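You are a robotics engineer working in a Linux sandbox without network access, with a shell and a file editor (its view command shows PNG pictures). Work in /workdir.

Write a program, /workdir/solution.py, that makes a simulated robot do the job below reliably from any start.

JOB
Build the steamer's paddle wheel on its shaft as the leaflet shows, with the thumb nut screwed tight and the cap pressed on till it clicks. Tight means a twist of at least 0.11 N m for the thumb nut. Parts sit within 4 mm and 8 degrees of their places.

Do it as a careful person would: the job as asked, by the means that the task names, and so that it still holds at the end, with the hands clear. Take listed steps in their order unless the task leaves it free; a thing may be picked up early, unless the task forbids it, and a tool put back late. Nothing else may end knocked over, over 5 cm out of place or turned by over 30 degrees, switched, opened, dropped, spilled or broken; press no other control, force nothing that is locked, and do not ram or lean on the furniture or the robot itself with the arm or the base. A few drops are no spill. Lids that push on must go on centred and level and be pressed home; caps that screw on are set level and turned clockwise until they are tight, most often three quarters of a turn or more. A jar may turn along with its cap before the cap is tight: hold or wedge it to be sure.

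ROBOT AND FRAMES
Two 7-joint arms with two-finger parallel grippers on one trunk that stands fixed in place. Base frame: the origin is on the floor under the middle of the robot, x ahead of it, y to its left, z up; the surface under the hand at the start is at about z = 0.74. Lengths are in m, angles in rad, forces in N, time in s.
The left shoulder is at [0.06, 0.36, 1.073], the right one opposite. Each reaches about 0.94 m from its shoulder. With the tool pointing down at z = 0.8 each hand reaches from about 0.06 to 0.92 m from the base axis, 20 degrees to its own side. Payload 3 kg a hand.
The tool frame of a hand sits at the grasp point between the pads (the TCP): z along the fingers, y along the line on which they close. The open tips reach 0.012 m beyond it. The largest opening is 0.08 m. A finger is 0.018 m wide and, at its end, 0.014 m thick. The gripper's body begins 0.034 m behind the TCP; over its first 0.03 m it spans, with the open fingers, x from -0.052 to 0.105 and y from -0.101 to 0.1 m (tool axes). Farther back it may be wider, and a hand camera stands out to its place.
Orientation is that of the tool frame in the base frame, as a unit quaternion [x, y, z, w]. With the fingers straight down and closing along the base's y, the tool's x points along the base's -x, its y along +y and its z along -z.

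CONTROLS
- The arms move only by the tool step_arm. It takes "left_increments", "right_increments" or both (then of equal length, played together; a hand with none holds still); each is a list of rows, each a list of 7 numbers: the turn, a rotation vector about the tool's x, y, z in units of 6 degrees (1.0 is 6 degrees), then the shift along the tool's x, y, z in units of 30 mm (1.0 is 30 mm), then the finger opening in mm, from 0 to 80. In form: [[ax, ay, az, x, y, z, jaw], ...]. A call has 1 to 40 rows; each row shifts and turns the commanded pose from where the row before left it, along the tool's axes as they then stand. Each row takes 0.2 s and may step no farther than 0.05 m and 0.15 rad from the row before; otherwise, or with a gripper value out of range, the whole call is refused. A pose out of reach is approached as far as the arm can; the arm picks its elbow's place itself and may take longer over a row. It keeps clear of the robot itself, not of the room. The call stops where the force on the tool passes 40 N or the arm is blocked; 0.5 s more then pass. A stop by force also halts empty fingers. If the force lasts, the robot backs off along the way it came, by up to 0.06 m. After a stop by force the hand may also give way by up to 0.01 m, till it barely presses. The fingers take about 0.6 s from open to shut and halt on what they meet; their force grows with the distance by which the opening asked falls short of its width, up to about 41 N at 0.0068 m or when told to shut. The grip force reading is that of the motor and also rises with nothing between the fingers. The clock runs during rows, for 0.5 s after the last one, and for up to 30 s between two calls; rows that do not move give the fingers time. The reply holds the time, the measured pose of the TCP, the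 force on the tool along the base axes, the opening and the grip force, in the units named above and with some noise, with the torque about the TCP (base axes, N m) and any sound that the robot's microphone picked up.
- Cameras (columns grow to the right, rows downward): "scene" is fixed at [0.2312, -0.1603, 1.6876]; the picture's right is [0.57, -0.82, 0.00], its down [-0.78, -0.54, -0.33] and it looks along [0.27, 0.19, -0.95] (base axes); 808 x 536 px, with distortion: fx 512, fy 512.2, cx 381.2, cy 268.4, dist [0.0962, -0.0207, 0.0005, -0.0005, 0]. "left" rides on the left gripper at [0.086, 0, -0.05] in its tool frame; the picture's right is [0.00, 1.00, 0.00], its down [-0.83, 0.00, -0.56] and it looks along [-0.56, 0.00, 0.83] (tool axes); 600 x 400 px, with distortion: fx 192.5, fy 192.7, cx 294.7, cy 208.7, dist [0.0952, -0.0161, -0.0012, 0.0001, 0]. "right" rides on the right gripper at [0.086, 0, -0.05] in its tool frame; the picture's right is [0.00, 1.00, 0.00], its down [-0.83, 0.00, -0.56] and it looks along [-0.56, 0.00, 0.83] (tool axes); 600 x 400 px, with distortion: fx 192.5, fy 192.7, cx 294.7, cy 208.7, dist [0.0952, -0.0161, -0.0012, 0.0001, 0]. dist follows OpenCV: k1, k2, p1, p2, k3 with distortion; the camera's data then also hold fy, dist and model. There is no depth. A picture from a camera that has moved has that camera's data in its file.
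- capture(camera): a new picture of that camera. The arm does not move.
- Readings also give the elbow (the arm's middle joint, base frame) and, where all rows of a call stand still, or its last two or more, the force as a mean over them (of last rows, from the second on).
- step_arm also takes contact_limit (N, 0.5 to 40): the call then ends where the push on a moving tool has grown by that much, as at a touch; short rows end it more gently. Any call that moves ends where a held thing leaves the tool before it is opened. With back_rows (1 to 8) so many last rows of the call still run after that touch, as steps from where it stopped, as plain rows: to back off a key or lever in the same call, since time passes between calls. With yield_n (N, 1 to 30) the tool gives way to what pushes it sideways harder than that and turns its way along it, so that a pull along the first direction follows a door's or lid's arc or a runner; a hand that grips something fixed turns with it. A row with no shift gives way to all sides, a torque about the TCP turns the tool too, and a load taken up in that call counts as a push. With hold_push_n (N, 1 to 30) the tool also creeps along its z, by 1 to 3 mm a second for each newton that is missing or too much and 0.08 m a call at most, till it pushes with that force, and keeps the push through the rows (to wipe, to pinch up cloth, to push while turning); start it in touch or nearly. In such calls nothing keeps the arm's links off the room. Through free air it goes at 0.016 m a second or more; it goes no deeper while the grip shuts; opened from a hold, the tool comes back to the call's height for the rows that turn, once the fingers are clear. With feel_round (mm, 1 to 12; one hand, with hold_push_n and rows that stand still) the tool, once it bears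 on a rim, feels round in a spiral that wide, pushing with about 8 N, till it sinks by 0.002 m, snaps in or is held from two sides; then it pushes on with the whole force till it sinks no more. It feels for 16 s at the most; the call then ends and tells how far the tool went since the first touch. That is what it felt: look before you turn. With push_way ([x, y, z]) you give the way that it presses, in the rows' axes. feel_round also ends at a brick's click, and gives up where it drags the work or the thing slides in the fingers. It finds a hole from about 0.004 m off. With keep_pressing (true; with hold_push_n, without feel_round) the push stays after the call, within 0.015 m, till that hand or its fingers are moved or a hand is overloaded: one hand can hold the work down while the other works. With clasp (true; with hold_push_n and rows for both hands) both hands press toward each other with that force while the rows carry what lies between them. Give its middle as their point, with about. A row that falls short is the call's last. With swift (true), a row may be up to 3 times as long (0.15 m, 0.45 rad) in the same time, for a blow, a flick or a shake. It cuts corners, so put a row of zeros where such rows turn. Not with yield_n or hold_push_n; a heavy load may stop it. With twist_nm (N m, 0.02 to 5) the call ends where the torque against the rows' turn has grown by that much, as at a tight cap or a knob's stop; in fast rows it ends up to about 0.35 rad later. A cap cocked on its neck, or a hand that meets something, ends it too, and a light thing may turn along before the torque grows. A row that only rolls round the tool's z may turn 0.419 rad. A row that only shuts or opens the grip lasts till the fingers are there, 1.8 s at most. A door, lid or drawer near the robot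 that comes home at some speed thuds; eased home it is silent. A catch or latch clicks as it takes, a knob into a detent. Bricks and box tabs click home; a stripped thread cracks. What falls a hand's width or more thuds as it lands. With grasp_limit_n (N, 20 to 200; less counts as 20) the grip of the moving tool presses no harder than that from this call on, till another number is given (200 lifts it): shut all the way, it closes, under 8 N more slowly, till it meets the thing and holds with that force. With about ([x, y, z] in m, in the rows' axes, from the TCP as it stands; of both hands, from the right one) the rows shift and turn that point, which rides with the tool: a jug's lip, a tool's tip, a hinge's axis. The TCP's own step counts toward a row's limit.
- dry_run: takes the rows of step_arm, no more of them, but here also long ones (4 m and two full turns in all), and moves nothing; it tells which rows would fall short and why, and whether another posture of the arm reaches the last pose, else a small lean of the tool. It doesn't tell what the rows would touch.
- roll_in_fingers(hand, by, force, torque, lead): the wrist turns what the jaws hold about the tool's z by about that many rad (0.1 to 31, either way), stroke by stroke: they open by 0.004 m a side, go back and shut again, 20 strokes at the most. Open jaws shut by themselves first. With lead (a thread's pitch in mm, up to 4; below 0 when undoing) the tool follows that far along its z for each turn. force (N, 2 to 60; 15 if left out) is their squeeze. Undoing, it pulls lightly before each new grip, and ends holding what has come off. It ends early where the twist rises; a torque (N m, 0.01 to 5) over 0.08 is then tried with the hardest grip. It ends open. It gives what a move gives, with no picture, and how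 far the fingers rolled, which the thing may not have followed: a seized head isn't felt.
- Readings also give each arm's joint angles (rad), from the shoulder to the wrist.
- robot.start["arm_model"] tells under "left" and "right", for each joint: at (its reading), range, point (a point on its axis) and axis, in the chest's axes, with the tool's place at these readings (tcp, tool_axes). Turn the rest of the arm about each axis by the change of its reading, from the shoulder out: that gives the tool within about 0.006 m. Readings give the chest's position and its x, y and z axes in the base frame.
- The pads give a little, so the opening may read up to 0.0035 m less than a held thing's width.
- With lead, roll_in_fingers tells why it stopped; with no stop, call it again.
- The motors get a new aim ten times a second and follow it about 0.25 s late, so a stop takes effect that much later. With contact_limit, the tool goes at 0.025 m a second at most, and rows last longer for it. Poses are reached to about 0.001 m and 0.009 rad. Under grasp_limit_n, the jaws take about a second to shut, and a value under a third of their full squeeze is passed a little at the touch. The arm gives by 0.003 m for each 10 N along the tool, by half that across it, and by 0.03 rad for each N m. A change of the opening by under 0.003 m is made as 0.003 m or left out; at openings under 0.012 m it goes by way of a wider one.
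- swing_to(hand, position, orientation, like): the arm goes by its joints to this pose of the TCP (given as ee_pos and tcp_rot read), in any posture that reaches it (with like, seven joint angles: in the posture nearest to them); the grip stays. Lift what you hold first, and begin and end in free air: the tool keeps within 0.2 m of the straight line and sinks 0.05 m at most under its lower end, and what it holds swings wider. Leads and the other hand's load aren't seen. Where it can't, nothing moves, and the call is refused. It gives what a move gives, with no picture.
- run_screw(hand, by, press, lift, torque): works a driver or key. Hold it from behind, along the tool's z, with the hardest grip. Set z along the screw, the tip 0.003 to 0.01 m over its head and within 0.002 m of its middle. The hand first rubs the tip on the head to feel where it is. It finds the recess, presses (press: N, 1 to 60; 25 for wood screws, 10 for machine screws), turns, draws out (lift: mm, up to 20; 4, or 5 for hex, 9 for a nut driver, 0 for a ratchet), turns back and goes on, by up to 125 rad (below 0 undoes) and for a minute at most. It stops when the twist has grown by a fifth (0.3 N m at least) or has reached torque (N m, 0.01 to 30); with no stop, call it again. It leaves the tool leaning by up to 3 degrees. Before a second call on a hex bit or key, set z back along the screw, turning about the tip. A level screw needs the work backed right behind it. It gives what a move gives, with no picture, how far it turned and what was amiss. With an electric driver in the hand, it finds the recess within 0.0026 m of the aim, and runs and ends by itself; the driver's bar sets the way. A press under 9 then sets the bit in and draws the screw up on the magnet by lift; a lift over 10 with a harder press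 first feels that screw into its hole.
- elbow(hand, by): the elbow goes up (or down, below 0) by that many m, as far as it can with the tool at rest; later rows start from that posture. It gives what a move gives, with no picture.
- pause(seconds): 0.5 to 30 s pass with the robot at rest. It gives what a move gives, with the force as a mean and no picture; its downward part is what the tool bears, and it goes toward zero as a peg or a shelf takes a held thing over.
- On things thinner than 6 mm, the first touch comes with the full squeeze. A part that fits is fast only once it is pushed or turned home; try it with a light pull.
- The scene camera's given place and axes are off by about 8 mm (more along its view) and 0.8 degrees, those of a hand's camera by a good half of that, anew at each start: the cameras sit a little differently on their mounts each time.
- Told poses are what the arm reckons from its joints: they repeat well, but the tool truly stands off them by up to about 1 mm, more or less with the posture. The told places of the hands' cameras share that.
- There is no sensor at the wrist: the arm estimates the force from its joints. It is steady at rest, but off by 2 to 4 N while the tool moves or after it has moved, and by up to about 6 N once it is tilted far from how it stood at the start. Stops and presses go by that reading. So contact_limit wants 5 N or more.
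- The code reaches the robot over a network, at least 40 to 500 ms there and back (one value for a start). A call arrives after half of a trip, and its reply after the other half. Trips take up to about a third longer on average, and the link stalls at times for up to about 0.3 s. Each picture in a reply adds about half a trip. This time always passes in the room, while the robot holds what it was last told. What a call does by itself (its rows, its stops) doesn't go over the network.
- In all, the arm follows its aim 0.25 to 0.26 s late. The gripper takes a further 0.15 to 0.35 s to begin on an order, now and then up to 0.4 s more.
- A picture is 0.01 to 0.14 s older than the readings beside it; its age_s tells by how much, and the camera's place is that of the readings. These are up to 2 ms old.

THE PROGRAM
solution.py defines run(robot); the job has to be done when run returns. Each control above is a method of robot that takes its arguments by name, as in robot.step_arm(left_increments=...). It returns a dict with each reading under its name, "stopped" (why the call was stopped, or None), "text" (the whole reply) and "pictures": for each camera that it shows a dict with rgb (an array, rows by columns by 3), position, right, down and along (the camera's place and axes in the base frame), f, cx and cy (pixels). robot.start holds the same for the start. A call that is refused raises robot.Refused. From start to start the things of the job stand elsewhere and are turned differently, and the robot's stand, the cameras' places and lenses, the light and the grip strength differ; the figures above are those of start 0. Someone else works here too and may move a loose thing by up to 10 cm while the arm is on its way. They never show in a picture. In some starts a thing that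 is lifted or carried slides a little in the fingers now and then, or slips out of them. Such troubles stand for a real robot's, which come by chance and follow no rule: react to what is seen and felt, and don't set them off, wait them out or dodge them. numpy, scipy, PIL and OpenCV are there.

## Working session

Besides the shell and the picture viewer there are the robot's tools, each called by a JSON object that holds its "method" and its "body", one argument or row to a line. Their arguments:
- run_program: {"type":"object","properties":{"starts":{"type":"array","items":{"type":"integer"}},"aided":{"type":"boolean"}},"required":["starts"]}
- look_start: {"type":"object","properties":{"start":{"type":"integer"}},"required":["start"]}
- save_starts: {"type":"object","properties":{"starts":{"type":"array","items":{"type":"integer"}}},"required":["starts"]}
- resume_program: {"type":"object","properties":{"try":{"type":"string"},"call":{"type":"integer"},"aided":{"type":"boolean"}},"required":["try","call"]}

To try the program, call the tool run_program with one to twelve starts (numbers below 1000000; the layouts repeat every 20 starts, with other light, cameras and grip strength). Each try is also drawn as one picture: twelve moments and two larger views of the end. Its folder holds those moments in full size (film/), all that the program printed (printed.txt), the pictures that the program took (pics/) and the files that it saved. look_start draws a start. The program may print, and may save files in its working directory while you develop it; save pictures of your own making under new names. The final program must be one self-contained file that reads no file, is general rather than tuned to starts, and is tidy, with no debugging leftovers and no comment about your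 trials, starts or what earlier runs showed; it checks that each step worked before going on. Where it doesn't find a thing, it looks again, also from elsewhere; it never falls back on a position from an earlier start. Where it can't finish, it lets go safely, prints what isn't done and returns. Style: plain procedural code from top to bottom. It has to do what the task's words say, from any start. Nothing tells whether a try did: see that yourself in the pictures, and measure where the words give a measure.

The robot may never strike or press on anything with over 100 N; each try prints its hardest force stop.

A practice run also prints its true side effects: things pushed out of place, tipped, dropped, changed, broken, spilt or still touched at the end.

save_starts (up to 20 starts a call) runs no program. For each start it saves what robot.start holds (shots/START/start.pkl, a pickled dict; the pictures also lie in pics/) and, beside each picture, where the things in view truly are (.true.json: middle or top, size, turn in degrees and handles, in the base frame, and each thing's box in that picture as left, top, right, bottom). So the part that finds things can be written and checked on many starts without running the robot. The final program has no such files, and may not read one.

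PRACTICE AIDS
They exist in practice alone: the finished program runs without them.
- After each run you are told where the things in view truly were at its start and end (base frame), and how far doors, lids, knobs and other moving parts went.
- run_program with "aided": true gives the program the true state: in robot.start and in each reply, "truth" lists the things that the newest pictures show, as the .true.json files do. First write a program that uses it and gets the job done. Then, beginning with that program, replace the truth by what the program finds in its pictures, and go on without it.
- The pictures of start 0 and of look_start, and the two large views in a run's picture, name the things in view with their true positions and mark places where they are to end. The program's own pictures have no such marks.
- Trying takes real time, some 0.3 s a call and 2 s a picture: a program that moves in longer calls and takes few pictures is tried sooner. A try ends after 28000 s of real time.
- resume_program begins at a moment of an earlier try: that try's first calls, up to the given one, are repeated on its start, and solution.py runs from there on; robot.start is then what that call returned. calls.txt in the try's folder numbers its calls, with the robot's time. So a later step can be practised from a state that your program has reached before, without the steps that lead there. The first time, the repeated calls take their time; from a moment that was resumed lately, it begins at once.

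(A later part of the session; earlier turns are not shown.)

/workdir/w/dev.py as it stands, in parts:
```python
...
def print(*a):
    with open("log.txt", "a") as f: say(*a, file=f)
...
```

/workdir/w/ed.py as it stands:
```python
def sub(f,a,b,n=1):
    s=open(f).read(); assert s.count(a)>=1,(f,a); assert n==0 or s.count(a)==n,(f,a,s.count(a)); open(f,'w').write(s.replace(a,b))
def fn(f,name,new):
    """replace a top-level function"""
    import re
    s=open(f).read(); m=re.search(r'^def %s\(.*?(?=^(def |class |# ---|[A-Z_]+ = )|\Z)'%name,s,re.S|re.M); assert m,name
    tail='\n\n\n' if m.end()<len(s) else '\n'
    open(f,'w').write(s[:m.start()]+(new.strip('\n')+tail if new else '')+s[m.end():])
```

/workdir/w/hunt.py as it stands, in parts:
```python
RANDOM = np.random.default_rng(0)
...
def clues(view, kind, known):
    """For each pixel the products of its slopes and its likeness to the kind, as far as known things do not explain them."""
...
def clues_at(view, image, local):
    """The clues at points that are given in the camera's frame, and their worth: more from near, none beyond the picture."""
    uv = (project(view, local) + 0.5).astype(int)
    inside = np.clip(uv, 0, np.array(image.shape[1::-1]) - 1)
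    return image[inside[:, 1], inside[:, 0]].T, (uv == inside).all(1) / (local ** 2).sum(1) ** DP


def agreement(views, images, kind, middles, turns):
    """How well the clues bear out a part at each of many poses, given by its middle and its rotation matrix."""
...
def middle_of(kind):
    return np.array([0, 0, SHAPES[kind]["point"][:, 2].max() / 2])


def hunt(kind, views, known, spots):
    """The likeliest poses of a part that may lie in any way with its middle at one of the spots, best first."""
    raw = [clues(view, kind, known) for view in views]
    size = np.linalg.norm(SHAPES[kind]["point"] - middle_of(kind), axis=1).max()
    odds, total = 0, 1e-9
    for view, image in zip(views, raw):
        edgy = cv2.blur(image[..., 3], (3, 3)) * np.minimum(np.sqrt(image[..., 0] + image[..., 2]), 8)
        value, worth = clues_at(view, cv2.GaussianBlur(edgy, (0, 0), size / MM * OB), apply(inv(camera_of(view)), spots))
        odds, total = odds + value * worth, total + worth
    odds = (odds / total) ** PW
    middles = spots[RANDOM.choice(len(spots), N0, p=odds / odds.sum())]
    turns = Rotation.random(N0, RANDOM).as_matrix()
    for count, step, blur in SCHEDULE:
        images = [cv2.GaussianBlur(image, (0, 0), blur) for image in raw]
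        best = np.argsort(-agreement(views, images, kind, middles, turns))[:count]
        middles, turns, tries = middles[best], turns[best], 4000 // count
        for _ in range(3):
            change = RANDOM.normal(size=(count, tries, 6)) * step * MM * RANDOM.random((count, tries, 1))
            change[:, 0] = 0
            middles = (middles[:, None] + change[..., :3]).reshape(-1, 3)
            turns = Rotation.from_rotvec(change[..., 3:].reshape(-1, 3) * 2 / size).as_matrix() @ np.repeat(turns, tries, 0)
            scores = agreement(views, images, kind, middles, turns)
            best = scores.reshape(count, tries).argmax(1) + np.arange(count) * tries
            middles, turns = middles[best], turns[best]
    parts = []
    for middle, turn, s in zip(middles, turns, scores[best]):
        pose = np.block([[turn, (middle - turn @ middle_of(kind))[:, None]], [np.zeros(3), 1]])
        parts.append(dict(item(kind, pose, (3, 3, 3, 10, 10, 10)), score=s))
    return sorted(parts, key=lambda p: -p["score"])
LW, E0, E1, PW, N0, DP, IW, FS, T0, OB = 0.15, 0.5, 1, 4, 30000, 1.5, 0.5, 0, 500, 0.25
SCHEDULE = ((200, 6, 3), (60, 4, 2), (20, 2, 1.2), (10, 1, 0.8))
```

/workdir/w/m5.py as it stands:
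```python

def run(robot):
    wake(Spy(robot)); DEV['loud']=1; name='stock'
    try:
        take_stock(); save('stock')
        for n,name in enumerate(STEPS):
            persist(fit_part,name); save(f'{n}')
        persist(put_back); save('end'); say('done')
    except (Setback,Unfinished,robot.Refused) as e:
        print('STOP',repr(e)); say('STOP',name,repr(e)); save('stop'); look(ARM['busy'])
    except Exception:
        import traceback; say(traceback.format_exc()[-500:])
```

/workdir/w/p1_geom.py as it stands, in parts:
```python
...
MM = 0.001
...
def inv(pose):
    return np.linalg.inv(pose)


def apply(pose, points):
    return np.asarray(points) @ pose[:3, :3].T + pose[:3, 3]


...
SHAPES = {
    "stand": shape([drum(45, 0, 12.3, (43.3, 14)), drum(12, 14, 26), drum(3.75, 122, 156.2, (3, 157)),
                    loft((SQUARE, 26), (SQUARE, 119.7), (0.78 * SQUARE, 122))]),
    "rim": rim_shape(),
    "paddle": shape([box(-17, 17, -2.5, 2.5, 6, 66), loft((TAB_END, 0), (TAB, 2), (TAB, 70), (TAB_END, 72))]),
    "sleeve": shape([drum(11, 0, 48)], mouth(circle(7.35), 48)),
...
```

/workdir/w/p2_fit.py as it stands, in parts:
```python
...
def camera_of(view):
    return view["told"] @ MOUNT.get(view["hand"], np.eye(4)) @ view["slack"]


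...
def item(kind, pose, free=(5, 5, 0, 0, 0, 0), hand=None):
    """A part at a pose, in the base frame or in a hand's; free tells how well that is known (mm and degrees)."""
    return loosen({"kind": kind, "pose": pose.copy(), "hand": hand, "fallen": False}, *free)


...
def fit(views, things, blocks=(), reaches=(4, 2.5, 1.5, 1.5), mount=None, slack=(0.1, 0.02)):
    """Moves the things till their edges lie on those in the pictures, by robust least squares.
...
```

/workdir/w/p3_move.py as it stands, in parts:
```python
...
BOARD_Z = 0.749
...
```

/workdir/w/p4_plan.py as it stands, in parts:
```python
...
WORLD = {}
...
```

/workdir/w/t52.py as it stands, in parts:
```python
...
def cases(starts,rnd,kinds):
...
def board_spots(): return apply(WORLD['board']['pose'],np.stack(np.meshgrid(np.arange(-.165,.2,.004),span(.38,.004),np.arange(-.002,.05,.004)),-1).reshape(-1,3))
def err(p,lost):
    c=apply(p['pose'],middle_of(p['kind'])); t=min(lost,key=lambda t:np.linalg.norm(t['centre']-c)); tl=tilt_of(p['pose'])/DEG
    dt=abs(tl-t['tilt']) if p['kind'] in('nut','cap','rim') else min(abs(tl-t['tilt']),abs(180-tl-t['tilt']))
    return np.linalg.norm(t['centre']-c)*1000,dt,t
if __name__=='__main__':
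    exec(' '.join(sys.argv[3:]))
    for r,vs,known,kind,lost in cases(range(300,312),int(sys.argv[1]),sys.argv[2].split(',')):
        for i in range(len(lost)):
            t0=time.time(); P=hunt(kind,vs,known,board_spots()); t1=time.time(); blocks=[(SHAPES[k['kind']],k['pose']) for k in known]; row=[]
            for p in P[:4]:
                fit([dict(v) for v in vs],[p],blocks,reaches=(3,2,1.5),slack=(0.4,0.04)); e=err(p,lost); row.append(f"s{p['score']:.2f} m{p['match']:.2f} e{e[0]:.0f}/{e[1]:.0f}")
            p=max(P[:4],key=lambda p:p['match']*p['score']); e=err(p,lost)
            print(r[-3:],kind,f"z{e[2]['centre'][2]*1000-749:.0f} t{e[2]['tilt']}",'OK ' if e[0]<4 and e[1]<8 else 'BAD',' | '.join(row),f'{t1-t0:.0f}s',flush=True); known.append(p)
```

```bash
cd /workdir/w; cat > t54.py <<'E'
from t52 import *
import collections
def odds_of(kind,views,raw,spots,mode):
    size = np.linalg.norm(SHAPES[kind]["point"] - middle_of(kind), axis=1).max()
    odds,total=0,1e-9
    for view,image in zip(views,raw):
        g=np.minimum(np.sqrt(image[...,0]+image[...,2]),8)/8; like=image[...,3]
        f={'e':cv2.blur(like,(3,3))*g,'l':like,'m':cv2.blur(like,(3,3))*(g+.3)}[mode[0]]
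        value,worth=clues_at(view,cv2.GaussianBlur(f,(0,0),max(2,size/MM*.25)),apply(inv(camera_of(view)),spots))
        if mode[1]=='g': value=np.log(value+.02)
        odds,total=odds+value*worth,total+worth
    return (np.exp(odds/total) if mode[1]=='g' else odds/total)*(total>1),size
res=collections.defaultdict(list)
for rnd,kinds in enumerate((('paddle','sleeve','nut'),('cap','collar'),('pulley','rim'))):
  for r,vs,known,kind,lost in cases(range(300,312),rnd,kinds):
    if kind!='paddle': lost=lost[:1]
    known=known+[item('board',WORLD['board']['pose'])]; raw=[clues(v,kind,known) for v in vs]; spots=board_spots(); spots=spots[spots[:,2]<BOARD_Z+2*middle_of(kind)[2]+.01]
    for mode in ('ea','eg','lg','mg'):
        o,size=odds_of(kind,vs,raw,spots,mode); rank=0
        for k in range(1,9):
            p=spots[o.argmax()]
            if min(np.linalg.norm(p[:2]-t['centre'][:2]) for t in lost)<max(size,.015): rank=k; break
            o[np.linalg.norm(spots[:,:2]-p[:2],axis=1)<.05]=0
        res[kind,mode].append(rank)
for k,a in sorted(res.items()): print(k,a)
E
python3 t54.py
```

```text
('cap', 'ea') [1, 1, 2, 1, 1, 2, 1, 1]
('cap', 'eg') [1, 1, 3, 1, 1, 2, 1, 1]
('cap', 'lg') [1, 4, 6, 4, 2, 5, 3, 1]
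('cap', 'mg') [1, 1, 3, 1, 1, 2, 1, 1]
('collar', 'ea') [2, 6, 4, 7, 1, 1, 2, 1, 6, 2, 5, 1]
('collar', 'eg') [2, 6, 3, 7, 1, 1, 2, 1, 6, 2, 5, 1]
('collar', 'lg') [4, 0, 7, 0, 2, 0, 4, 2, 8, 2, 8, 7]
('collar', 'mg') [2, 6, 4, 7, 1, 1, 2, 1, 7, 2, 6, 2]
('nut', 'ea') [2, 1, 1, 1, 1, 1, 1, 2, 1, 1]
('nut', 'eg') [2, 1, 1, 1, 1, 1, 1, 2, 1, 1]
('nut', 'lg') [8, 1, 1, 1, 1, 6, 2, 5, 1, 1]
('nut', 'mg') [2, 1, 1, 1, 1, 1, 1, 2, 1, 1]
('paddle', 'ea') [1, 2, 5, 1, 1, 1, 3, 1, 1, 1, 1, 1]
('paddle', 'eg') [1, 2, 5, 1, 1, 1, 1, 1, 1, 1, 1, 1]
('paddle', 'lg') [4, 1, 5, 1, 3, 1, 3, 1, 1, 1, 1, 1]
('paddle', 'mg') [1, 2, 5, 1, 1, 1, 1, 1, 1, 1, 1, 1]
('pulley', 'ea') [6, 7, 6, 3, 2, 3, 2, 0, 3, 8, 1]
('pulley', 'eg') [5, 7, 6, 2, 1, 3, 2, 8, 2, 8, 1]
('pulley', 'lg') [2, 0, 5, 2, 0, 3, 1, 5, 0, 8, 6]
('pulley', 'mg') [4, 8, 5, 1, 1, 2, 1, 7, 3, 7, 1]
('rim', 'ea') [1, 1, 1, 1, 1, 1, 1, 1, 1, 1, 1, 1]
('rim', 'eg') [1, 1, 1, 1, 1, 1, 1, 1, 1, 1, 1, 1]
('rim', 'lg') [1, 1, 1, 1, 1, 1, 1, 1, 1, 1, 1, 1]
('rim', 'mg') [1, 1, 1, 1, 1, 1, 1, 1, 1, 1, 1, 1]
('sleeve', 'ea') [4, 4, 4, 4, 4, 2, 4, 2, 3, 2, 5, 5]
('sleeve', 'eg') [4, 4, 4, 1, 3, 1, 2, 1, 1, 1, 2, 1]
('sleeve', 'lg') [5, 5, 6, 2, 4, 1, 2, 3, 1, 1, 3, 3]
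('sleeve', 'mg') [5, 4, 4, 1, 3, 1, 1, 1, 1, 1, 2, 2]
```

```bash
cd /workdir/w; cat > e4.py <<'E'
from ed import *
s=open('hunt.py').read(); open('hunt.py','w').write(s[:s.index('def hunt(')]+'''
def hunt(kind, views, known, spots):
    """The likeliest poses of a part that may lie in any way with its middle near one of the spots, best first."""
    raw = [clues(view, kind, known) for view in views]
    points = SHAPES[kind]["point"] - middle_of(kind)
    size, odds, total = np.linalg.norm(points, axis=1).max(), 0, 1e-9
    for view, image in zip(views, raw):
        edgy = cv2.blur(image[..., 3], (3, 3)) * np.minimum(np.sqrt(image[..., 0] + image[..., 2]) / 8, 1)
        value, worth = clues_at(view, cv2.GaussianBlur(edgy, (0, 0), 1 + size / 0.005), apply(inv(camera_of(view)), spots))
        odds, total = odds + np.log(value + 0.02) * worth, total + worth
    odds = np.exp(PW * odds / total) * (total > 1)
    middles = spots[RANDOM.choice(len(spots), N0, p=odds / odds.sum()), None]
    turns = Rotation.random(N0, RANDOM).as_matrix()[:, None]
    for count, step, blur in SCHEDULE:
        images = [cv2.GaussianBlur(image, (0, 0), blur) for image in raw]
        middles[..., 2] = np.maximum(middles[..., 2], BOARD_Z - LOW * MM - (turns[..., 2, :] @ points[::23].T).min(2))
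        scores = agreement(views, images, kind, middles.reshape(-1, 3), turns.reshape(-1, 3, 3)).reshape(len(turns), -1)
        best = np.argsort(-scores.max(1))[:count]
        best = best, scores.argmax(1)[best]
        change = RANDOM.normal(size=(count, NT // count, 6)) * step * MM * RANDOM.random((count, NT // count, 1))
        change[:, 0] = 0
        middles = middles[best][:, None] + change[..., :3]
        turns = Rotation.from_rotvec(change[..., 3:].reshape(-1, 3) * 2 / size).as_matrix().reshape(count, -1, 3, 3) @ turns[best][:, None]
    parts, blocks = [], [(SHAPES[thing["kind"]], thing["pose"]) for thing in known]
    for middle, turn in zip(middles[:, 0], turns[:, 0]):
        part = item(kind, np.block([[turn, (middle - turn @ middle_of(kind))[:, None]], [np.zeros(3), 1]]), (3, 3, 3, 10, 10, 10))
        fit([dict(view) for view in views], [part], blocks, reaches=(4, 2.5, 1.5), slack=(0.4, 0.04))
        part["score"] = agreement(views, images, kind, apply(part["pose"], [middle_of(kind)]), part["pose"][None, :3, :3])[0]
        parts.append(part)
    return sorted(parts, key=lambda part: -part["score"] * part["match"])
LW, E0, E1, PW, N0, DP, IW, FS, T0, NT, LOW = 0.15, 0.5, 1, 4, 50000, 1.5, 0.5, 0, 500, 8000, 3
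SCHEDULE = [(500, 6, 3)] * 2 + [(250, 5, 2.5)] * 2 + [(120, 4, 2)] * 2 + [(60, 3, 1.5)] * 2 + [(30, 2, 1)] * 2 + [(12, 1, 0.8)]
''')
s=open('t52.py').read(); open('t52.py','w').write(s[:s.index("if __name__")]+'''if __name__=='__main__':
  exec(' '.join(sys.argv[3:]))
  for rnd,kinds in zip(sys.argv[1].split(':'),sys.argv[2].split(':')):
    for r,vs,known,kind,lost in cases(range(300,312),int(rnd),kinds.split(',')):
        known.append(item('board',WORLD['board']['pose']))
        for i in range(len(lost)):
            t0=time.time(); P=hunt(kind,vs,known,board_spots()); t1=time.time(); p=P[0]; e=err(p,lost); ok=e[0]<4 and e[1]<8
            near=[i for i,q in enumerate(P) if err(q,lost)[0]<20]; bad=[q for q in P if err(q,lost)[0]>8]
            print(r[-3:],kind[:3],f"z{e[2]['centre'][2]*1000-749:.0f} t{e[2]['tilt']}",'OK ' if ok else 'BAD',f"s{p['score']:.2f} m{p['match']:.2f} e{e[0]:.0f}/{e[1]:.0f}",'near',near[:1],*[f"rival s{q['score']:.2f} m{q['match']:.2f}" for q in bad[:1]],f'{t1-t0:.0f}s',flush=True)
            if e[0]<8: known.append(p); lost=[t for t in lost if t is not e[2]]
            else: break
''')
E
python3 e4.py; export OMP_NUM_THREADS=1; python3 t52.py 0 paddle > o1.txt & python3 t52.py 0:1 nut,sleeve:cap > o2.txt; wait; cat o1.txt o2.txt
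```

```text
300 pad z2 t90 OK  s0.24 m0.92 e1/0 near [0] 10s
301 pad z2 t90 OK  s0.32 m0.97 e2/0 near [0] 10s
302 pad z44 t0 BAD s0.30 m0.69 e268/89 near [] rival s0.30 m0.69 9s
303 pad z17 t78 OK  s0.36 m0.82 e1/1 near [0] rival s0.29 m0.54 9s
303 pad z35 t33 BAD s0.29 m0.80 e4/1 near [0] rival s0.29 m0.57 9s
304 pad z17 t90 OK  s0.35 m0.93 e1/2 near [0] 10s
305 pad z44 t0 OK  s0.34 m0.92 e1/0 near [0] 9s
306 pad z37 t23 BAD s0.30 m0.62 e183/62 near [] rival s0.30 m0.62 8s
307 pad z26 t63 OK  s0.43 m0.83 e0/1 near [0] rival s0.34 m0.56 9s
307 pad z35 t32 OK  s0.26 m0.92 e1/0 near [0] rival s0.26 m0.60 9s
308 pad z2 t90 OK  s0.33 m0.97 e1/0 near [0] rival s0.32 m0.75 9s
309 pad z18 t75 OK  s0.40 m0.89 e3/1 near [0] 9s
309 pad z36 t27 OK  s0.25 m0.90 e2/1 near [0] rival s0.25 m0.48 9s
310 pad z17 t78 OK  s0.36 m0.93 e2/0 near [0] rival s0.33 m0.77 9s
310 pad z35 t34 OK  s0.29 m0.98 e1/1 near [0] 9s
311 pad z22 t69 OK  s0.35 m0.92 e3/2 near [0] 9s
311 pad z36 t26 OK  s0.30 m0.96 e2/0 near [0] 9s
300 sle z24 t0 OK  s0.25 m0.98 e1/0 near [0] rival s0.22 m0.12 15s
301 nut z13 t90 BAD s0.18 m0.52 e266/33 near [] rival s0.18 m0.52 11s
301 sle z24 t0 OK  s0.33 m1.00 e1/0 near [0] 15s
302 nut z7 t0 BAD s0.31 m0.51 e3/156 near [0] 10s
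302 sle z24 t0 OK  s0.35 m0.98 e1/0 near [0] 15s
303 nut z7 t0 OK  s0.36 m0.68 e1/4 near [0] 10s
303 sle z24 t0 OK  s0.35 m0.99 e1/0 near [0] 14s
304 nut z13 t90 BAD s0.19 m0.61 e2/80 near [0] 10s
304 sle z24 t0 OK  s0.36 m1.00 e1/0 near [0] 14s
305 sle z24 t0 OK  s0.37 m1.00 e1/0 near [0] 15s
306 nut z7 t0 BAD s0.39 m0.64 e3/169 near [0] 10s
306 sle z24 t0 OK  s0.37 m0.97 e1/0 near [0] 15s
307 nut z7 t0 OK  s0.35 m0.82 e1/1 near [0] 10s
307 sle z11 t90 OK  s0.34 m0.93 e1/0 near [0] 15s
308 nut z7 t0 OK  s0.34 m0.90 e1/1 near [0] 11s
308 sle z39 t0 OK  s0.34 m0.94 e1/0 near [0] 15s
309 nut z12 t55 BAD s0.21 m0.39 e260/47 near [] rival s0.21 m0.39 10s
309 sle z39 t0 OK  s0.34 m0.91 e1/0 near [0] 15s
310 nut z7 t0 OK  s0.40 m0.90 e2/1 near [0] 11s
310 sle z24 t0 OK  s0.39 m1.00 e2/0 near [0] 15s
311 nut z7 t0 OK  s0.39 m0.86 e1/3 near [0] 11s
311 sle z24 t0 OK  s0.39 m0.97 e1/0 near [0] 15s
300 cap z8 t113 BAD s0.35 m0.91 e2/47 near [0] 12s
301 cap z-1 t90 BAD s0.45 m0.58 e131/77 near [] rival s0.45 m0.58 12s
303 cap z8 t0 BAD s0.37 m0.50 e188/15 near [] rival s0.37 m0.50 11s
305 cap z8 t0 BAD s0.36 m0.64 e78/134 near [] rival s0.36 m0.64 12s
306 cap z8 t90 BAD s0.38 m0.49 e249/70 near [] rival s0.38 m0.49 12s
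307 cap z8 t0 OK  s0.36 m1.00 e1/1 near [0] 11s
309 cap z8 t90 BAD s0.34 m0.89 e2/63 near [0] 12s
311 cap z8 t113 BAD s0.37 m0.61 e102/96 near [] rival s0.37 m0.61 11s
```

```bash
cd /workdir/w; ls; wc -l p?_*.py hunt.py dev.py m5.py; cat p1_geom.py p2_fit.py
```

```text
a.png
b.png
c.png
dev.py
e1.py
e2.py
e3.py
e4.py
ed.py
fnd.py
grid.py
hunt.py
io_.py
m0.png
m1.py
m12.png
m16.png
m2.py
m3.py
m4.png
m4.py
m5.py
m6.py
m7.py
m8.png
main_probe.py
mk.py
mont.py
mount7.pkl
n14.png
n8.png
o1.txt
o2.txt
off.py
old
old_p5.txt
old_p6.txt
p1_geom.py
p2_fit.py
p3_move.py
p4_plan.py
p5_find.py
p6_job.py
probe_lib.py
slides.pkl
surveys.pkl
t1.py
t10.py
t11.py
t12.py
t13.py
t14.py
t15.py
t16.py
t17.py
t18.py
t19.py
t2.py
t20.py
t21.py
t22.py
t23.py
t24.py
t25.py
t26.py
t27.py
t28.py
t29.py
t3.py
t30.py
t31.py
t32.py
t33.py
t34.py
t35.py
t36.py
t37.py
t38.py
t39.py
t4.py
t40.py
t41.py
t42.py
t43.py
t44.py
t45.py
t46.py
t47.py
t48.py
t49.py
t5.py
t50.py
t51.py
t52.py
t53.py
t54.py
t6.py
t7.py
t8.py
t9.py
vis.py
  182 p1_geom.py
  244 p2_fit.py
  141 p3_move.py
   98 p4_plan.py
  218 p5_find.py
  448 p6_job.py
   94 hunt.py
   81 dev.py
   12 m5.py
 1518 total
import cv2
import numpy as np
from scipy.spatial import cKDTree
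from scipy.spatial.transform import Rotation

MM = 0.001
DEG = np.pi / 180


# ---------------------------------------------------------------- poses

def frame(p=(0, 0, 0), yaw=0.0):
    """An upright pose as a 4 x 4 matrix."""
    pose = np.eye(4)
    pose[:2, :2] = [[np.cos(yaw), -np.sin(yaw)], [np.sin(yaw), np.cos(yaw)]]
    pose[:3, 3] = p
    return pose


def twist(v):
    """The pose that shifts by v[:3] and turns by the rotation vector v[3:]."""
    pose = frame(v[:3])
    pose[:3, :3] = Rotation.from_rotvec(v[3:]).as_matrix()
    return pose


def untwist(pose):
    return np.r_[pose[:3, 3], Rotation.from_matrix(pose[:3, :3]).as_rotvec()]


def inv(pose):
    return np.linalg.inv(pose)


def apply(pose, points):
    return np.asarray(points) @ pose[:3, :3].T + pose[:3, 3]


def raised(pose, height):
    return frame((0, 0, height)) @ pose


def yaw_of(pose):
    return np.arctan2(pose[1, 0], pose[0, 0])


def tilt_of(pose):
    return np.arccos(np.clip(pose[2, 2], -1, 1))


def wrap(angle, period=2 * np.pi):
    return (angle + period / 2) % period - period / 2


def unit(v):
    return v / np.maximum(np.linalg.norm(v, axis=-1, keepdims=True), 1e-12)


# ---------------------------------------------------------------- shapes of the parts (mm)

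def loft(*levels, smooth=False):
    """A convex solid through counter-clockwise outlines, each at its height: its face planes and its edges."""
    rings = [np.c_[outline, np.full(len(outline), z)] * MM for outline, z in levels]
    sides = [unit(np.cross(np.roll(a, -1, 0) - a, b - a)) for a, b in zip(rings, rings[1:])]
    up = np.tile([0, 0, 1.0], (len(rings[0]), 1))
    faces = [-up] + sides + [up]
    planes = [np.c_[side, -(side * ring).sum(1)] for side, ring in zip(sides, rings)]
    edges = []
    for ring, below, above in zip(rings, faces, faces[1:]):
        edges += [(*edge, False) for edge in zip(ring, np.roll(ring, -1, 0), above, below)]
    for a, b, side in zip(rings, rings[1:], sides):
        edges += [(*edge, smooth) for edge in zip(a, b, np.roll(side, 1, 0), side)]
    return {"planes": np.vstack(planes + [[0, 0, 1, -rings[-1][0, 2]], [0, 0, -1, rings[0][0, 2]]]), "edges": edges}


def oblong(x0, x1, y0, y1, yaw=0.0):
    return np.array([[x0, y0], [x1, y0], [x1, y1], [x0, y1]]) @ frame(yaw=yaw)[:2, :2].T


def circle(radius, count=32):
    angles = np.arange(count) * 2 * np.pi / count
    return radius * (1 + 3.3 / count ** 2) * np.c_[np.cos(angles), np.sin(angles)]


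def box(x0, x1, y0, y1, z0, z1, yaw=0.0):
    return loft((oblong(x0, x1, y0, y1, yaw), z0), (oblong(x0, x1, y0, y1, yaw), z1))


def drum(radius, z0, z1, bevel=None):
    """A round solid; bevel gives the radius and height at which a chamfer on top of it ends."""
    levels = [(radius, z0), (radius, z1)] + [bevel] * bool(bevel)
    return loft(*[(circle(r), z) for r, z in levels], smooth=True)


def mouth(outline, z):
    """The edges of a hole in a top face."""
    a = np.c_[outline, np.full(len(outline), z)] * MM
    up = np.array([0, 0, 1.0])
    return [(p, q, up, unit(np.cross(up, q - p)), False) for p, q in zip(a, np.roll(a, -1, 0))]


def shape(solids, holes=(), step=1.0):
    """A union of convex solids, with points strung along the edges that are not buried in it."""
    rows = []
    for p, q, n1, n2, smooth in [e for s in solids for e in s["edges"]] + list(holes):
        count = max(1, round(np.linalg.norm(q - p) / (step * MM)))
        for t in (np.arange(count) + 0.5) / count:
            rows.append(np.r_[p + t * (q - p), unit(q - p), n1, n2, smooth, np.linalg.norm(q - p) / count])
    rows = np.array(rows)
    model = {"planes": np.vstack([s["planes"] for s in solids]),
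             "first": np.cumsum([0] + [len(s["planes"]) for s in solids[:-1]])}
    keep = np.ones(len(rows), bool)
    if len(solids) > 1:
        p, n1, n2 = rows[:, :3], rows[:, 6:9], rows[:, 9:12]
        own = np.arange(len(rows)) < len(rows) - sum(
            max(1, round(np.linalg.norm(e[1] - e[0]) / (step * MM))) for e in holes)
        cos = (n1 * n2).sum(1, keepdims=True)
        for way in (unit(n1 + n2), unit(n1 - cos * n2) - 0.3 * n2, unit(n2 - cos * n1) - 0.3 * n1):
            depth = (p + 5e-5 * way) @ model["planes"][:, :3].T + model["planes"][:, 3]
            buried = (np.maximum.reduceat(depth, model["first"], 1) < 0).any(1)
            keep &= ~(buried & own & (rows[:, 12] == 0))
    rows = rows[keep]
    model.update(point=rows[:, :3], along=rows[:, 3:6], n1=rows[:, 6:9], n2=rows[:, 9:12],
                 smooth=rows[:, 12] > 0, span=rows[:, 13], hole=np.zeros(len(rows), bool))
    if len(solids) > 1:
        model["hole"] = ~own[keep]
    return model


def joined(pieces):
    """One shape out of several, each at its pose."""
    models = []
    for kind, pose in pieces:
        model = dict(SHAPES[kind], point=apply(pose, SHAPES[kind]["point"]), planes=SHAPES[kind]["planes"] @ inv(pose))
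        model.update({key: model[key] @ pose[:3, :3].T for key in ("along", "n1", "n2")})
        model["first"] = model["first"] + sum(len(m["planes"]) for m in models)
        models.append(model)
    return {key: np.concatenate([m[key] for m in models]) for key in models[0]}


def rim_shape():
    solids = [drum(12.5, 0, 18)]
    for yaw in np.arange(8) * np.pi / 4:
        solids += [box(30, 39.8, -6.4, 6.4, 0, 6, yaw), box(56.2, 67, -6.4, 6.4, 0, 6, yaw),
                   box(30, 67, 2.7, 6.4, 0, 6, yaw), box(30, 67, -6.4, -2.7, 0, 6, yaw),
                   box(11, 31, -2.95, 2.95, 0.6, 5.4, yaw),
                   box(57.15, 61.15, -22.5, 22.5, 0.6, 5.4, yaw + np.pi / 8),
                   box(29.45, 33.35, -9, 9, 0.6, 5.4, yaw + np.pi / 8)]
    return shape(solids, mouth(SQUARE_HOLE, 18), 1.5)


def pad_shape():
    """A fingertip's black pad, without the edges that its rubber bumps and the finger break."""
    pad = box(-8.65, 8.65, 0, 9.35, -6.9, 8.4)
    pad["edges"] = [e for e in pad["edges"] if e[0][1] != e[1][1] or (e[0][1] > 0 and e[0][2] != e[1][2])]
    return shape([pad], step=0.5)


SQUARE, SQUARE_HOLE = oblong(-4.85, 4.85, -4.85, 4.85), oblong(-5.1, 5.1, -5.1, 5.1)
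TAB, TAB_END = oblong(-8, 8, -2.5, 2.5), oblong(-6.75, 6.75, -1.25, 1.25)
SHAPES = {
    "stand": shape([drum(45, 0, 12.3, (43.3, 14)), drum(12, 14, 26), drum(3.75, 122, 156.2, (3, 157)),
                    loft((SQUARE, 26), (SQUARE, 119.7), (0.78 * SQUARE, 122))]),
    "rim": rim_shape(),
    "paddle": shape([box(-17, 17, -2.5, 2.5, 6, 66), loft((TAB_END, 0), (TAB, 2), (TAB, 70), (TAB_END, 72))]),
    "sleeve": shape([drum(11, 0, 48)], mouth(circle(7.35), 48)),
    "pulley": shape([drum(22.1, 1.8, 2), drum(17, 2, 11), drum(22.1, 11, 11.2, (18, 12))], mouth(SQUARE_HOLE, 12)),
    "collar": shape([drum(11, 0, 10)], mouth(circle(4.15), 10)),
    "nut": shape([drum(8.6, 0, 4.5), drum(13, 4.5, 13.2, (12.2, 14))], mouth(circle(4.15), 14)),
    "cap": shape([drum(8, 0, 11.5, (6.4, 15))]),
    "board": shape([box(-150, 150, -310, 310, -6, 0)], step=4),
    "peg": shape([drum(6, 0, 20)]),
    "rack": shape([box(-108, 108, -20, 20, 0, 8)], step=3),
    "pad": pad_shape(),
    "finger": shape([box(-9, 9, 0, 14, -8, 9), loft((oblong(-11, 11, 0, 27), -36), (oblong(-9, 9, 0, 16), 0))],
                    step=3),
    "palm": shape([box(-32, 32, -102, 102, -110, -34)], step=20),
}
RACK_PLACES = [frame((x, y, 2 * MM), np.pi / 2) for y in (-0.262, -0.19) for x in (-0.08, -0.02, 0.04, 0.1)]
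FITTINGS = [("peg", frame((0.1, 0.11, 0))), ("rack", frame((0.01, -0.19, 0))), ("rack", frame((0.01, -0.262, 0)))]
FITTINGS += [("paddle", place) for place in RACK_PLACES]
SHAPES["kit"] = joined([("board", frame())] + FITTINGS)


# ---------------------------------------------------------------- cameras and the fitting of shapes

EYE = twist([0.086, 0, -0.05, 0, -0.5968, 0]) @ frame(yaw=np.pi / 2)
MOUNT = {}


def make_view(hand, picture, tool=None, gap=0.08):
    """A picture with its camera's told pose, its lens, and the pose of the tool that carries it."""
    told = frame(picture["position"])
    axes = np.array([picture["right"], picture["down"], picture["along"]], float).T
    told[:3, :3] = Rotation.from_matrix(axes).as_matrix()
    rgb = np.asarray(picture["rgb"])
    lens = np.array([[picture["f"], 0, picture["cx"]], [0, picture["fy"], picture["cy"]], [0, 0, 1.0]])
    return {"hand": hand, "told": told, "lens": lens, "dist": np.array(picture["dist"], float), "rgb": rgb,
            "smooth": cv2.GaussianBlur(rgb.astype(np.float32), (0, 0), 0.5), "tool": tool, "gap": gap,
            "slack": np.eye(4), "bias": np.zeros(2)}


def camera_of(view):
    return view["told"] @ MOUNT.get(view["hand"], np.eye(4)) @ view["slack"]


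def project(view, points):
    """Pixels of points that are given in the camera's frame."""
    k1, k2, p1, p2 = view["dist"][:4]
    depth = np.maximum(points[..., 2], 1e-4)
    x, y = points[..., 0] / depth, points[..., 1] / depth
    rr = x * x + y * y
    near = np.minimum(rr, 3.5)
    gain = 1 + k1 * near + k2 * near * near
    u = x * gain + 2 * p1 * x * y + p2 * (near + 2 * x * x)
    v = y * gain + 2 * p2 * x * y + p1 * (near + 2 * y * y)
    lens = view["lens"]
    return np.stack([lens[0, 0] * u + lens[0, 2], lens[1, 1] * v + lens[1, 2]], -1)


def pixels(view, points):
    return project(view, apply(inv(camera_of(view)), points))


def sample(image, uv):
    flat = uv.reshape(-1, 2).astype(np.float32)
    count = len(flat)
    flat = np.vstack([flat, np.zeros((-count % 1024, 2), np.float32)]).reshape(-1, 1024, 2)
    values = cv2.remap(image, flat, None, cv2.INTER_CUBIC, borderMode=cv2.BORDER_REPLICATE)
    return values.reshape(flat.shape[0] * 1024, -1)[:count].reshape(uv.shape[:-1] + (-1,))


def hidden(model, pose, eye, points, margin=-1e-4):
    """Which points the shape, grown by the margin, hides from the eye."""
    eye, points = apply(inv(pose), eye), apply(inv(pose), points)
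    low, high = model["point"].min(0), model["point"].max(0)
    aside = np.linalg.norm(np.cross(unit(points - eye), (low + high) / 2 - eye), axis=1)
    near = aside < np.linalg.norm(high - low) / 2 + 2 * max(margin, 0)
    normals, offsets = model["planes"][:, :3], model["planes"][:, 3] - margin
    at_point = (points[near] @ normals.T + offsets).astype(np.float32)
    at_eye = (normals @ eye + offsets).astype(np.float32)
    with np.errstate(divide="ignore", invalid="ignore"):
        cut = at_point / (at_point - at_eye)
    enter = np.maximum.reduceat(np.where(at_point > 0, np.where(at_eye > 0, 2, cut), 0), model["first"], 1)
    leave = np.minimum.reduceat(np.where((at_eye > 0) & (at_point <= 0), cut, 1), model["first"], 1)
    near[near] = (enter < leave).any(1)
    return near


def hand_blocks(view):
    """The fingers and the body of the camera's own hand, as things that hide others."""
    if view["tool"] is None:
        return []
    half = view["gap"] / 2
    return [(SHAPES["finger"], view["tool"] @ frame(yaw=turn) @ frame((0, half, 0))) for turn in (0, np.pi)] + [
        (SHAPES["palm"], view["tool"])]


def item(kind, pose, free=(5, 5, 0, 0, 0, 0), hand=None):
    """A part at a pose, in the base frame or in a hand's; free tells how well that is known (mm and degrees)."""
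    return loosen({"kind": kind, "pose": pose.copy(), "hand": hand, "fallen": False}, *free)


def loosen(thing, *free):
    thing["free"] = np.maximum(np.array(free, float), 1e-4) * np.repeat([MM, DEG], 3)
    return thing


def placed(thing, view):
    if not thing["hand"]:
        return thing["pose"]
    return camera_of(view) @ inv(EYE @ MOUNT.get(view["hand"], np.eye(4))) @ thing["pose"]


def visible_edges(view, things, blocks=(), margin=1.5 * MM, apart=2.0):
    """The edge points of the things that the view shows clear of other edges."""
    camera = camera_of(view)
    eye, back = camera[:3, 3], inv(camera)
    height, width = view["rgb"].shape[:2]
    poses = [placed(t, view) for t in things]
    found = []
    for number, (thing, pose) in enumerate(zip(things, poses)):
        model = SHAPES[thing["kind"]]
        sight = unit(apply(inv(pose), eye) - model["point"])
        face1, face2 = (model["n1"] * sight).sum(1), (model["n2"] * sight).sum(1)
        outline = (face1 > 0) != (face2 > 0)
        shown = np.where(model["smooth"], outline, (face1 > 0) | (face2 > 0))
        index = np.flatnonzero(np.where(model["hole"], face1 > 0.15, shown))
        local = apply(back @ pose, model["point"][index])
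        uv = project(view, local)
        inside = (local[:, 2] > 0.02) & (uv > 8).all(1) & (uv < [width - 9, height - 9]).all(1)
        index = index[inside]
        for other, other_pose in zip(things, poses):
            if len(index):
                index = index[~hidden(SHAPES[other["kind"]], other_pose, eye, apply(pose, model["point"][index]))]
        for block, block_pose in list(blocks) + hand_blocks(view) * (thing["kind"] != "pad"):
            if len(index):
                index = index[~hidden(block, block_pose, eye, apply(pose, model["point"][index]), margin)]
        point = model["point"][index]
        uv = project(view, apply(back @ pose, point))
        run = project(view, apply(back @ pose, point + model["along"][index] * model["span"][index, None])) - uv
        found.append((np.full(len(index), number), point, uv, unit(run) @ [[0, 1], [-1, 0]],
                      np.linalg.norm(run, axis=1), (outline | model["hole"])[index], model["along"][index]))
    owner, point, uv, normal, length, outline, along = (np.concatenate(c) for c in zip(*found))
    keep = np.ones(len(uv), bool)
    if apart and len(uv):
        run = normal @ [[0, -1], [1, 0]] * length[:, None]
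        for these, rivals in ((outline, outline), (~outline, slice(None))):
            tree = cKDTree(np.vstack([(uv + share * run)[rivals] for share in (-1 / 3, 0, 1 / 3)]))
            for offset in np.r_[np.arange(1.0, apart + 0.01, 0.5), -np.arange(1.0, apart + 0.01, 0.5)]:
                keep[these] &= tree.query((uv + offset * normal)[these])[0] > 0.5
    return {"owner": owner[keep], "point": point[keep], "uv": uv[keep], "normal": normal[keep],
            "length": np.minimum(length[keep], 2.5), "outline": outline[keep], "along": along[keep]}


def find_edges(view, edges, reach):
    """For each edge point the picture's edge nearby: its pixel, its contrast and its side of brightness."""
    steps = np.arange(-reach - 1, reach + 1.01, 0.5)
    normal = edges["normal"]
    line = edges["uv"][:, None] + steps[:, None] * normal[:, None]
    along = normal @ [[0, -1], [1, 0]]
    colour = sum(sample(view["smooth"], line + s * along[:, None]) for s in (-0.8, 0, 0.8)) / 3
    change = colour[:, 2:] - colour[:, :-2]
    slope = np.linalg.norm(change, axis=2)
    peak = (slope[:, 1:-1] >= slope[:, :-2]) & (slope[:, 1:-1] > slope[:, 2:])
    liking = peak * slope[:, 1:-1] * np.exp(-(steps[2:-2] / reach) ** 2)
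    rows, best = np.arange(len(slope)), liking.argmax(1) + 1
    before, top, after = slope[rows, best - 1], slope[rows, best], slope[rows, best + 1]
    offset = steps[best + 1] + 0.25 * np.clip((after - before) / np.maximum(2 * top - before - after, 1e-6), -1, 1)
    contrast = top * (liking.max(1) > 0)
    return edges["uv"] + offset[:, None] * normal, contrast, np.sign(change[rows, best].sum(1))


def fit(views, things, blocks=(), reaches=(4, 2.5, 1.5, 1.5), mount=None, slack=(0.1, 0.02)):
    """Moves the things till their edges lie on those in the pictures, by robust least squares.

    With mount (mm, degrees) the cameras' seats are adjusted too; slack is each view's own error.
    Blur shifts edges toward their dark or bright side: each view has a bias for standing things and one for held ones.
    Each thing gets a "match", the share of its visible outline that the pictures bear out.
    """
    hands = sorted({v["hand"] for v in views})
    held = np.array([[bool(t["hand"])] for t in things])
    at_mount = 6 * len(things)
    at_view = at_mount + 6 * len(hands)
    scale = np.repeat([MM, DEG], 3)
    spread = np.concatenate(
        [t["free"] for t in things] + [np.repeat(mount or (1e-4, 1e-4), 3) * scale] * len(hands)
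        + [np.r_[np.repeat(slack if len(views) > 1 else (1e-4, 1e-4), 3) * scale, 0.3, 0.5]] * len(views))
    moved = np.concatenate([np.zeros(at_view)] + [np.r_[untwist(v["slack"]), v["bias"]] for v in views])
    for reach in reaches:
        seen = [visible_edges(v, things, blocks, margin=(mount or (1.5,))[0] * MM) for v in views]
        pairs = [(n, v, e, *find_edges(v, e, reach)) for n, (v, e) in enumerate(zip(views, seen)) if len(e["uv"])]
        for _ in range(4):
            system, pull = np.diag(spread ** -2), -moved / spread ** 2
            good, total = np.zeros(len(things)), np.zeros(len(things))
            for number, view, edges, target, contrast, side in pairs:
                back = inv(camera_of(view))
                to_camera = np.array([back @ placed(t, view) for t in things])[edges["owner"]]
                local = np.einsum("nij,nj->ni", to_camera[:, :3, :3], edges["point"]) + to_camera[:, :3, 3]
                uv, normal = project(view, local), edges["normal"]
                rate = np.stack([((project(view, local + d) - uv) * normal).sum(1) for d in np.eye(3) * 1e-6], 1) / 1e-6
                in_hand = held[edges["owner"]]
                sides = side[:, None] * np.c_[~in_hand, in_hand]
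                miss = ((target - uv) * normal).sum(1) - sides @ view["bias"]
                weight = edges["length"] * np.clip((contrast - 2) / 8, 0, 1) / (1 + (miss / (0.25 * reach)) ** 2)
                slopes = np.zeros((len(uv), len(spread)))
                own = np.einsum("nij,ni->nj", to_camera[:, :3, :3], rate)
                columns = 6 * edges["owner"][:, None] + np.arange(6)
                slopes[np.arange(len(uv))[:, None], columns] = np.c_[own, np.cross(edges["point"], own)]
                by_camera = -np.c_[rate, np.cross(local, rate)]
                first = at_mount + 6 * hands.index(view["hand"])
                slopes[:, first:first + 6] = by_camera
                slopes[:, at_view + 8 * number:at_view + 8 * number + 8] = np.c_[by_camera * ~in_hand, sides]
                system += slopes.T @ (slopes * weight[:, None])
                pull += slopes.T @ (weight * miss)
                outline = edges["length"] * edges["outline"]
                np.add.at(total, edges["owner"], outline)
                np.add.at(good, edges["owner"], outline * np.clip((contrast - 2) / 6, 0, 1) * (np.abs(miss) < 0.7))
            change = spread * np.linalg.solve(system * np.outer(spread, spread), pull * spread)
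            moved += change
            for n, thing in enumerate(things):
                thing["pose"] = thing["pose"] @ twist(change[6 * n:6 * n + 6])
            for n, hand in enumerate(hands):
                MOUNT[hand] = MOUNT.get(hand, np.eye(4)) @ twist(change[at_mount + 6 * n:at_mount + 6 * n + 6])
            for n, view in enumerate(views):
                own = change[at_view + 8 * n:at_view + 8 * n + 8]
                view.update(slack=view["slack"] @ twist(own[:6]), bias=view["bias"] + own[6:])
    for n, thing in enumerate(things):
        thing.update(match=good[n] / max(total[n], 1), seen=total[n])


def span(half, step):
    count = int(half / step + 0.5)
    return np.arange(-count, count + 1) * step


def search(views, thing, x=(0,), y=(0,), z=(0,), yaw=(0,), blocks=(), within=np.inf, level=False):
    """Tries a grid of shifts (mm) and turns (degrees) and leaves the thing where the pictures' edges agree most.

    Only the edges within so many mm of the thing's axis count, and with level only those that run across it.
    Returns the agreement at each turn and shift.
    """
    shifts = np.stack(np.meshgrid(x, y, z), -1).reshape(-1, 3) * MM
    scores = np.zeros((len(yaw), len(shifts)))
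    for view in views:
        gx, gy = (cv2.Sobel(view["smooth"], -1, *d, scale=0.125) for d in ((1, 0), (0, 1)))
        tensor = cv2.GaussianBlur(np.dstack([(gx * gx).sum(2), (gx * gy).sum(2), (gy * gy).sum(2)]), (0, 0), 0.8)
        for row, turn in enumerate(yaw):
            turned = dict(thing, pose=thing["pose"] @ frame(yaw=turn * DEG))
            edges = visible_edges(view, [turned], blocks, apart=0)
            pick = np.flatnonzero((np.linalg.norm(edges["point"][:, :2], axis=1) < within * MM)
                                  & (np.abs(edges["along"][:, 2]) < (0.5 if level else 2)))
            if len(pick) < 10:
                continue
            pick = pick[np.unique(np.linspace(0, len(pick) - 1, 350).astype(int))]
            points = apply(frame(yaw=turn * DEG), edges["point"][pick]) + shifts[:, None]
            uv = project(view, apply(inv(camera_of(view)) @ placed(thing, view), points))
            xx, xy, yy = np.moveaxis(sample(tensor, uv), -1, 0)
            nx, ny = edges["normal"][pick].T
            across = np.sqrt(np.maximum(xx * nx * nx + 2 * xy * nx * ny + yy * ny * ny, 0))
            along = np.sqrt(np.maximum(xx + yy - across ** 2, 0))
            length = edges["length"][pick]
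            scores[row] += ((across - along) / (across + along + 8)) @ length / length.sum()
    row, column = np.unravel_index(scores.argmax(), scores.shape)
    thing["pose"] = thing["pose"] @ frame(shifts[column], yaw[row] * DEG)
    return scores / len(views)
```

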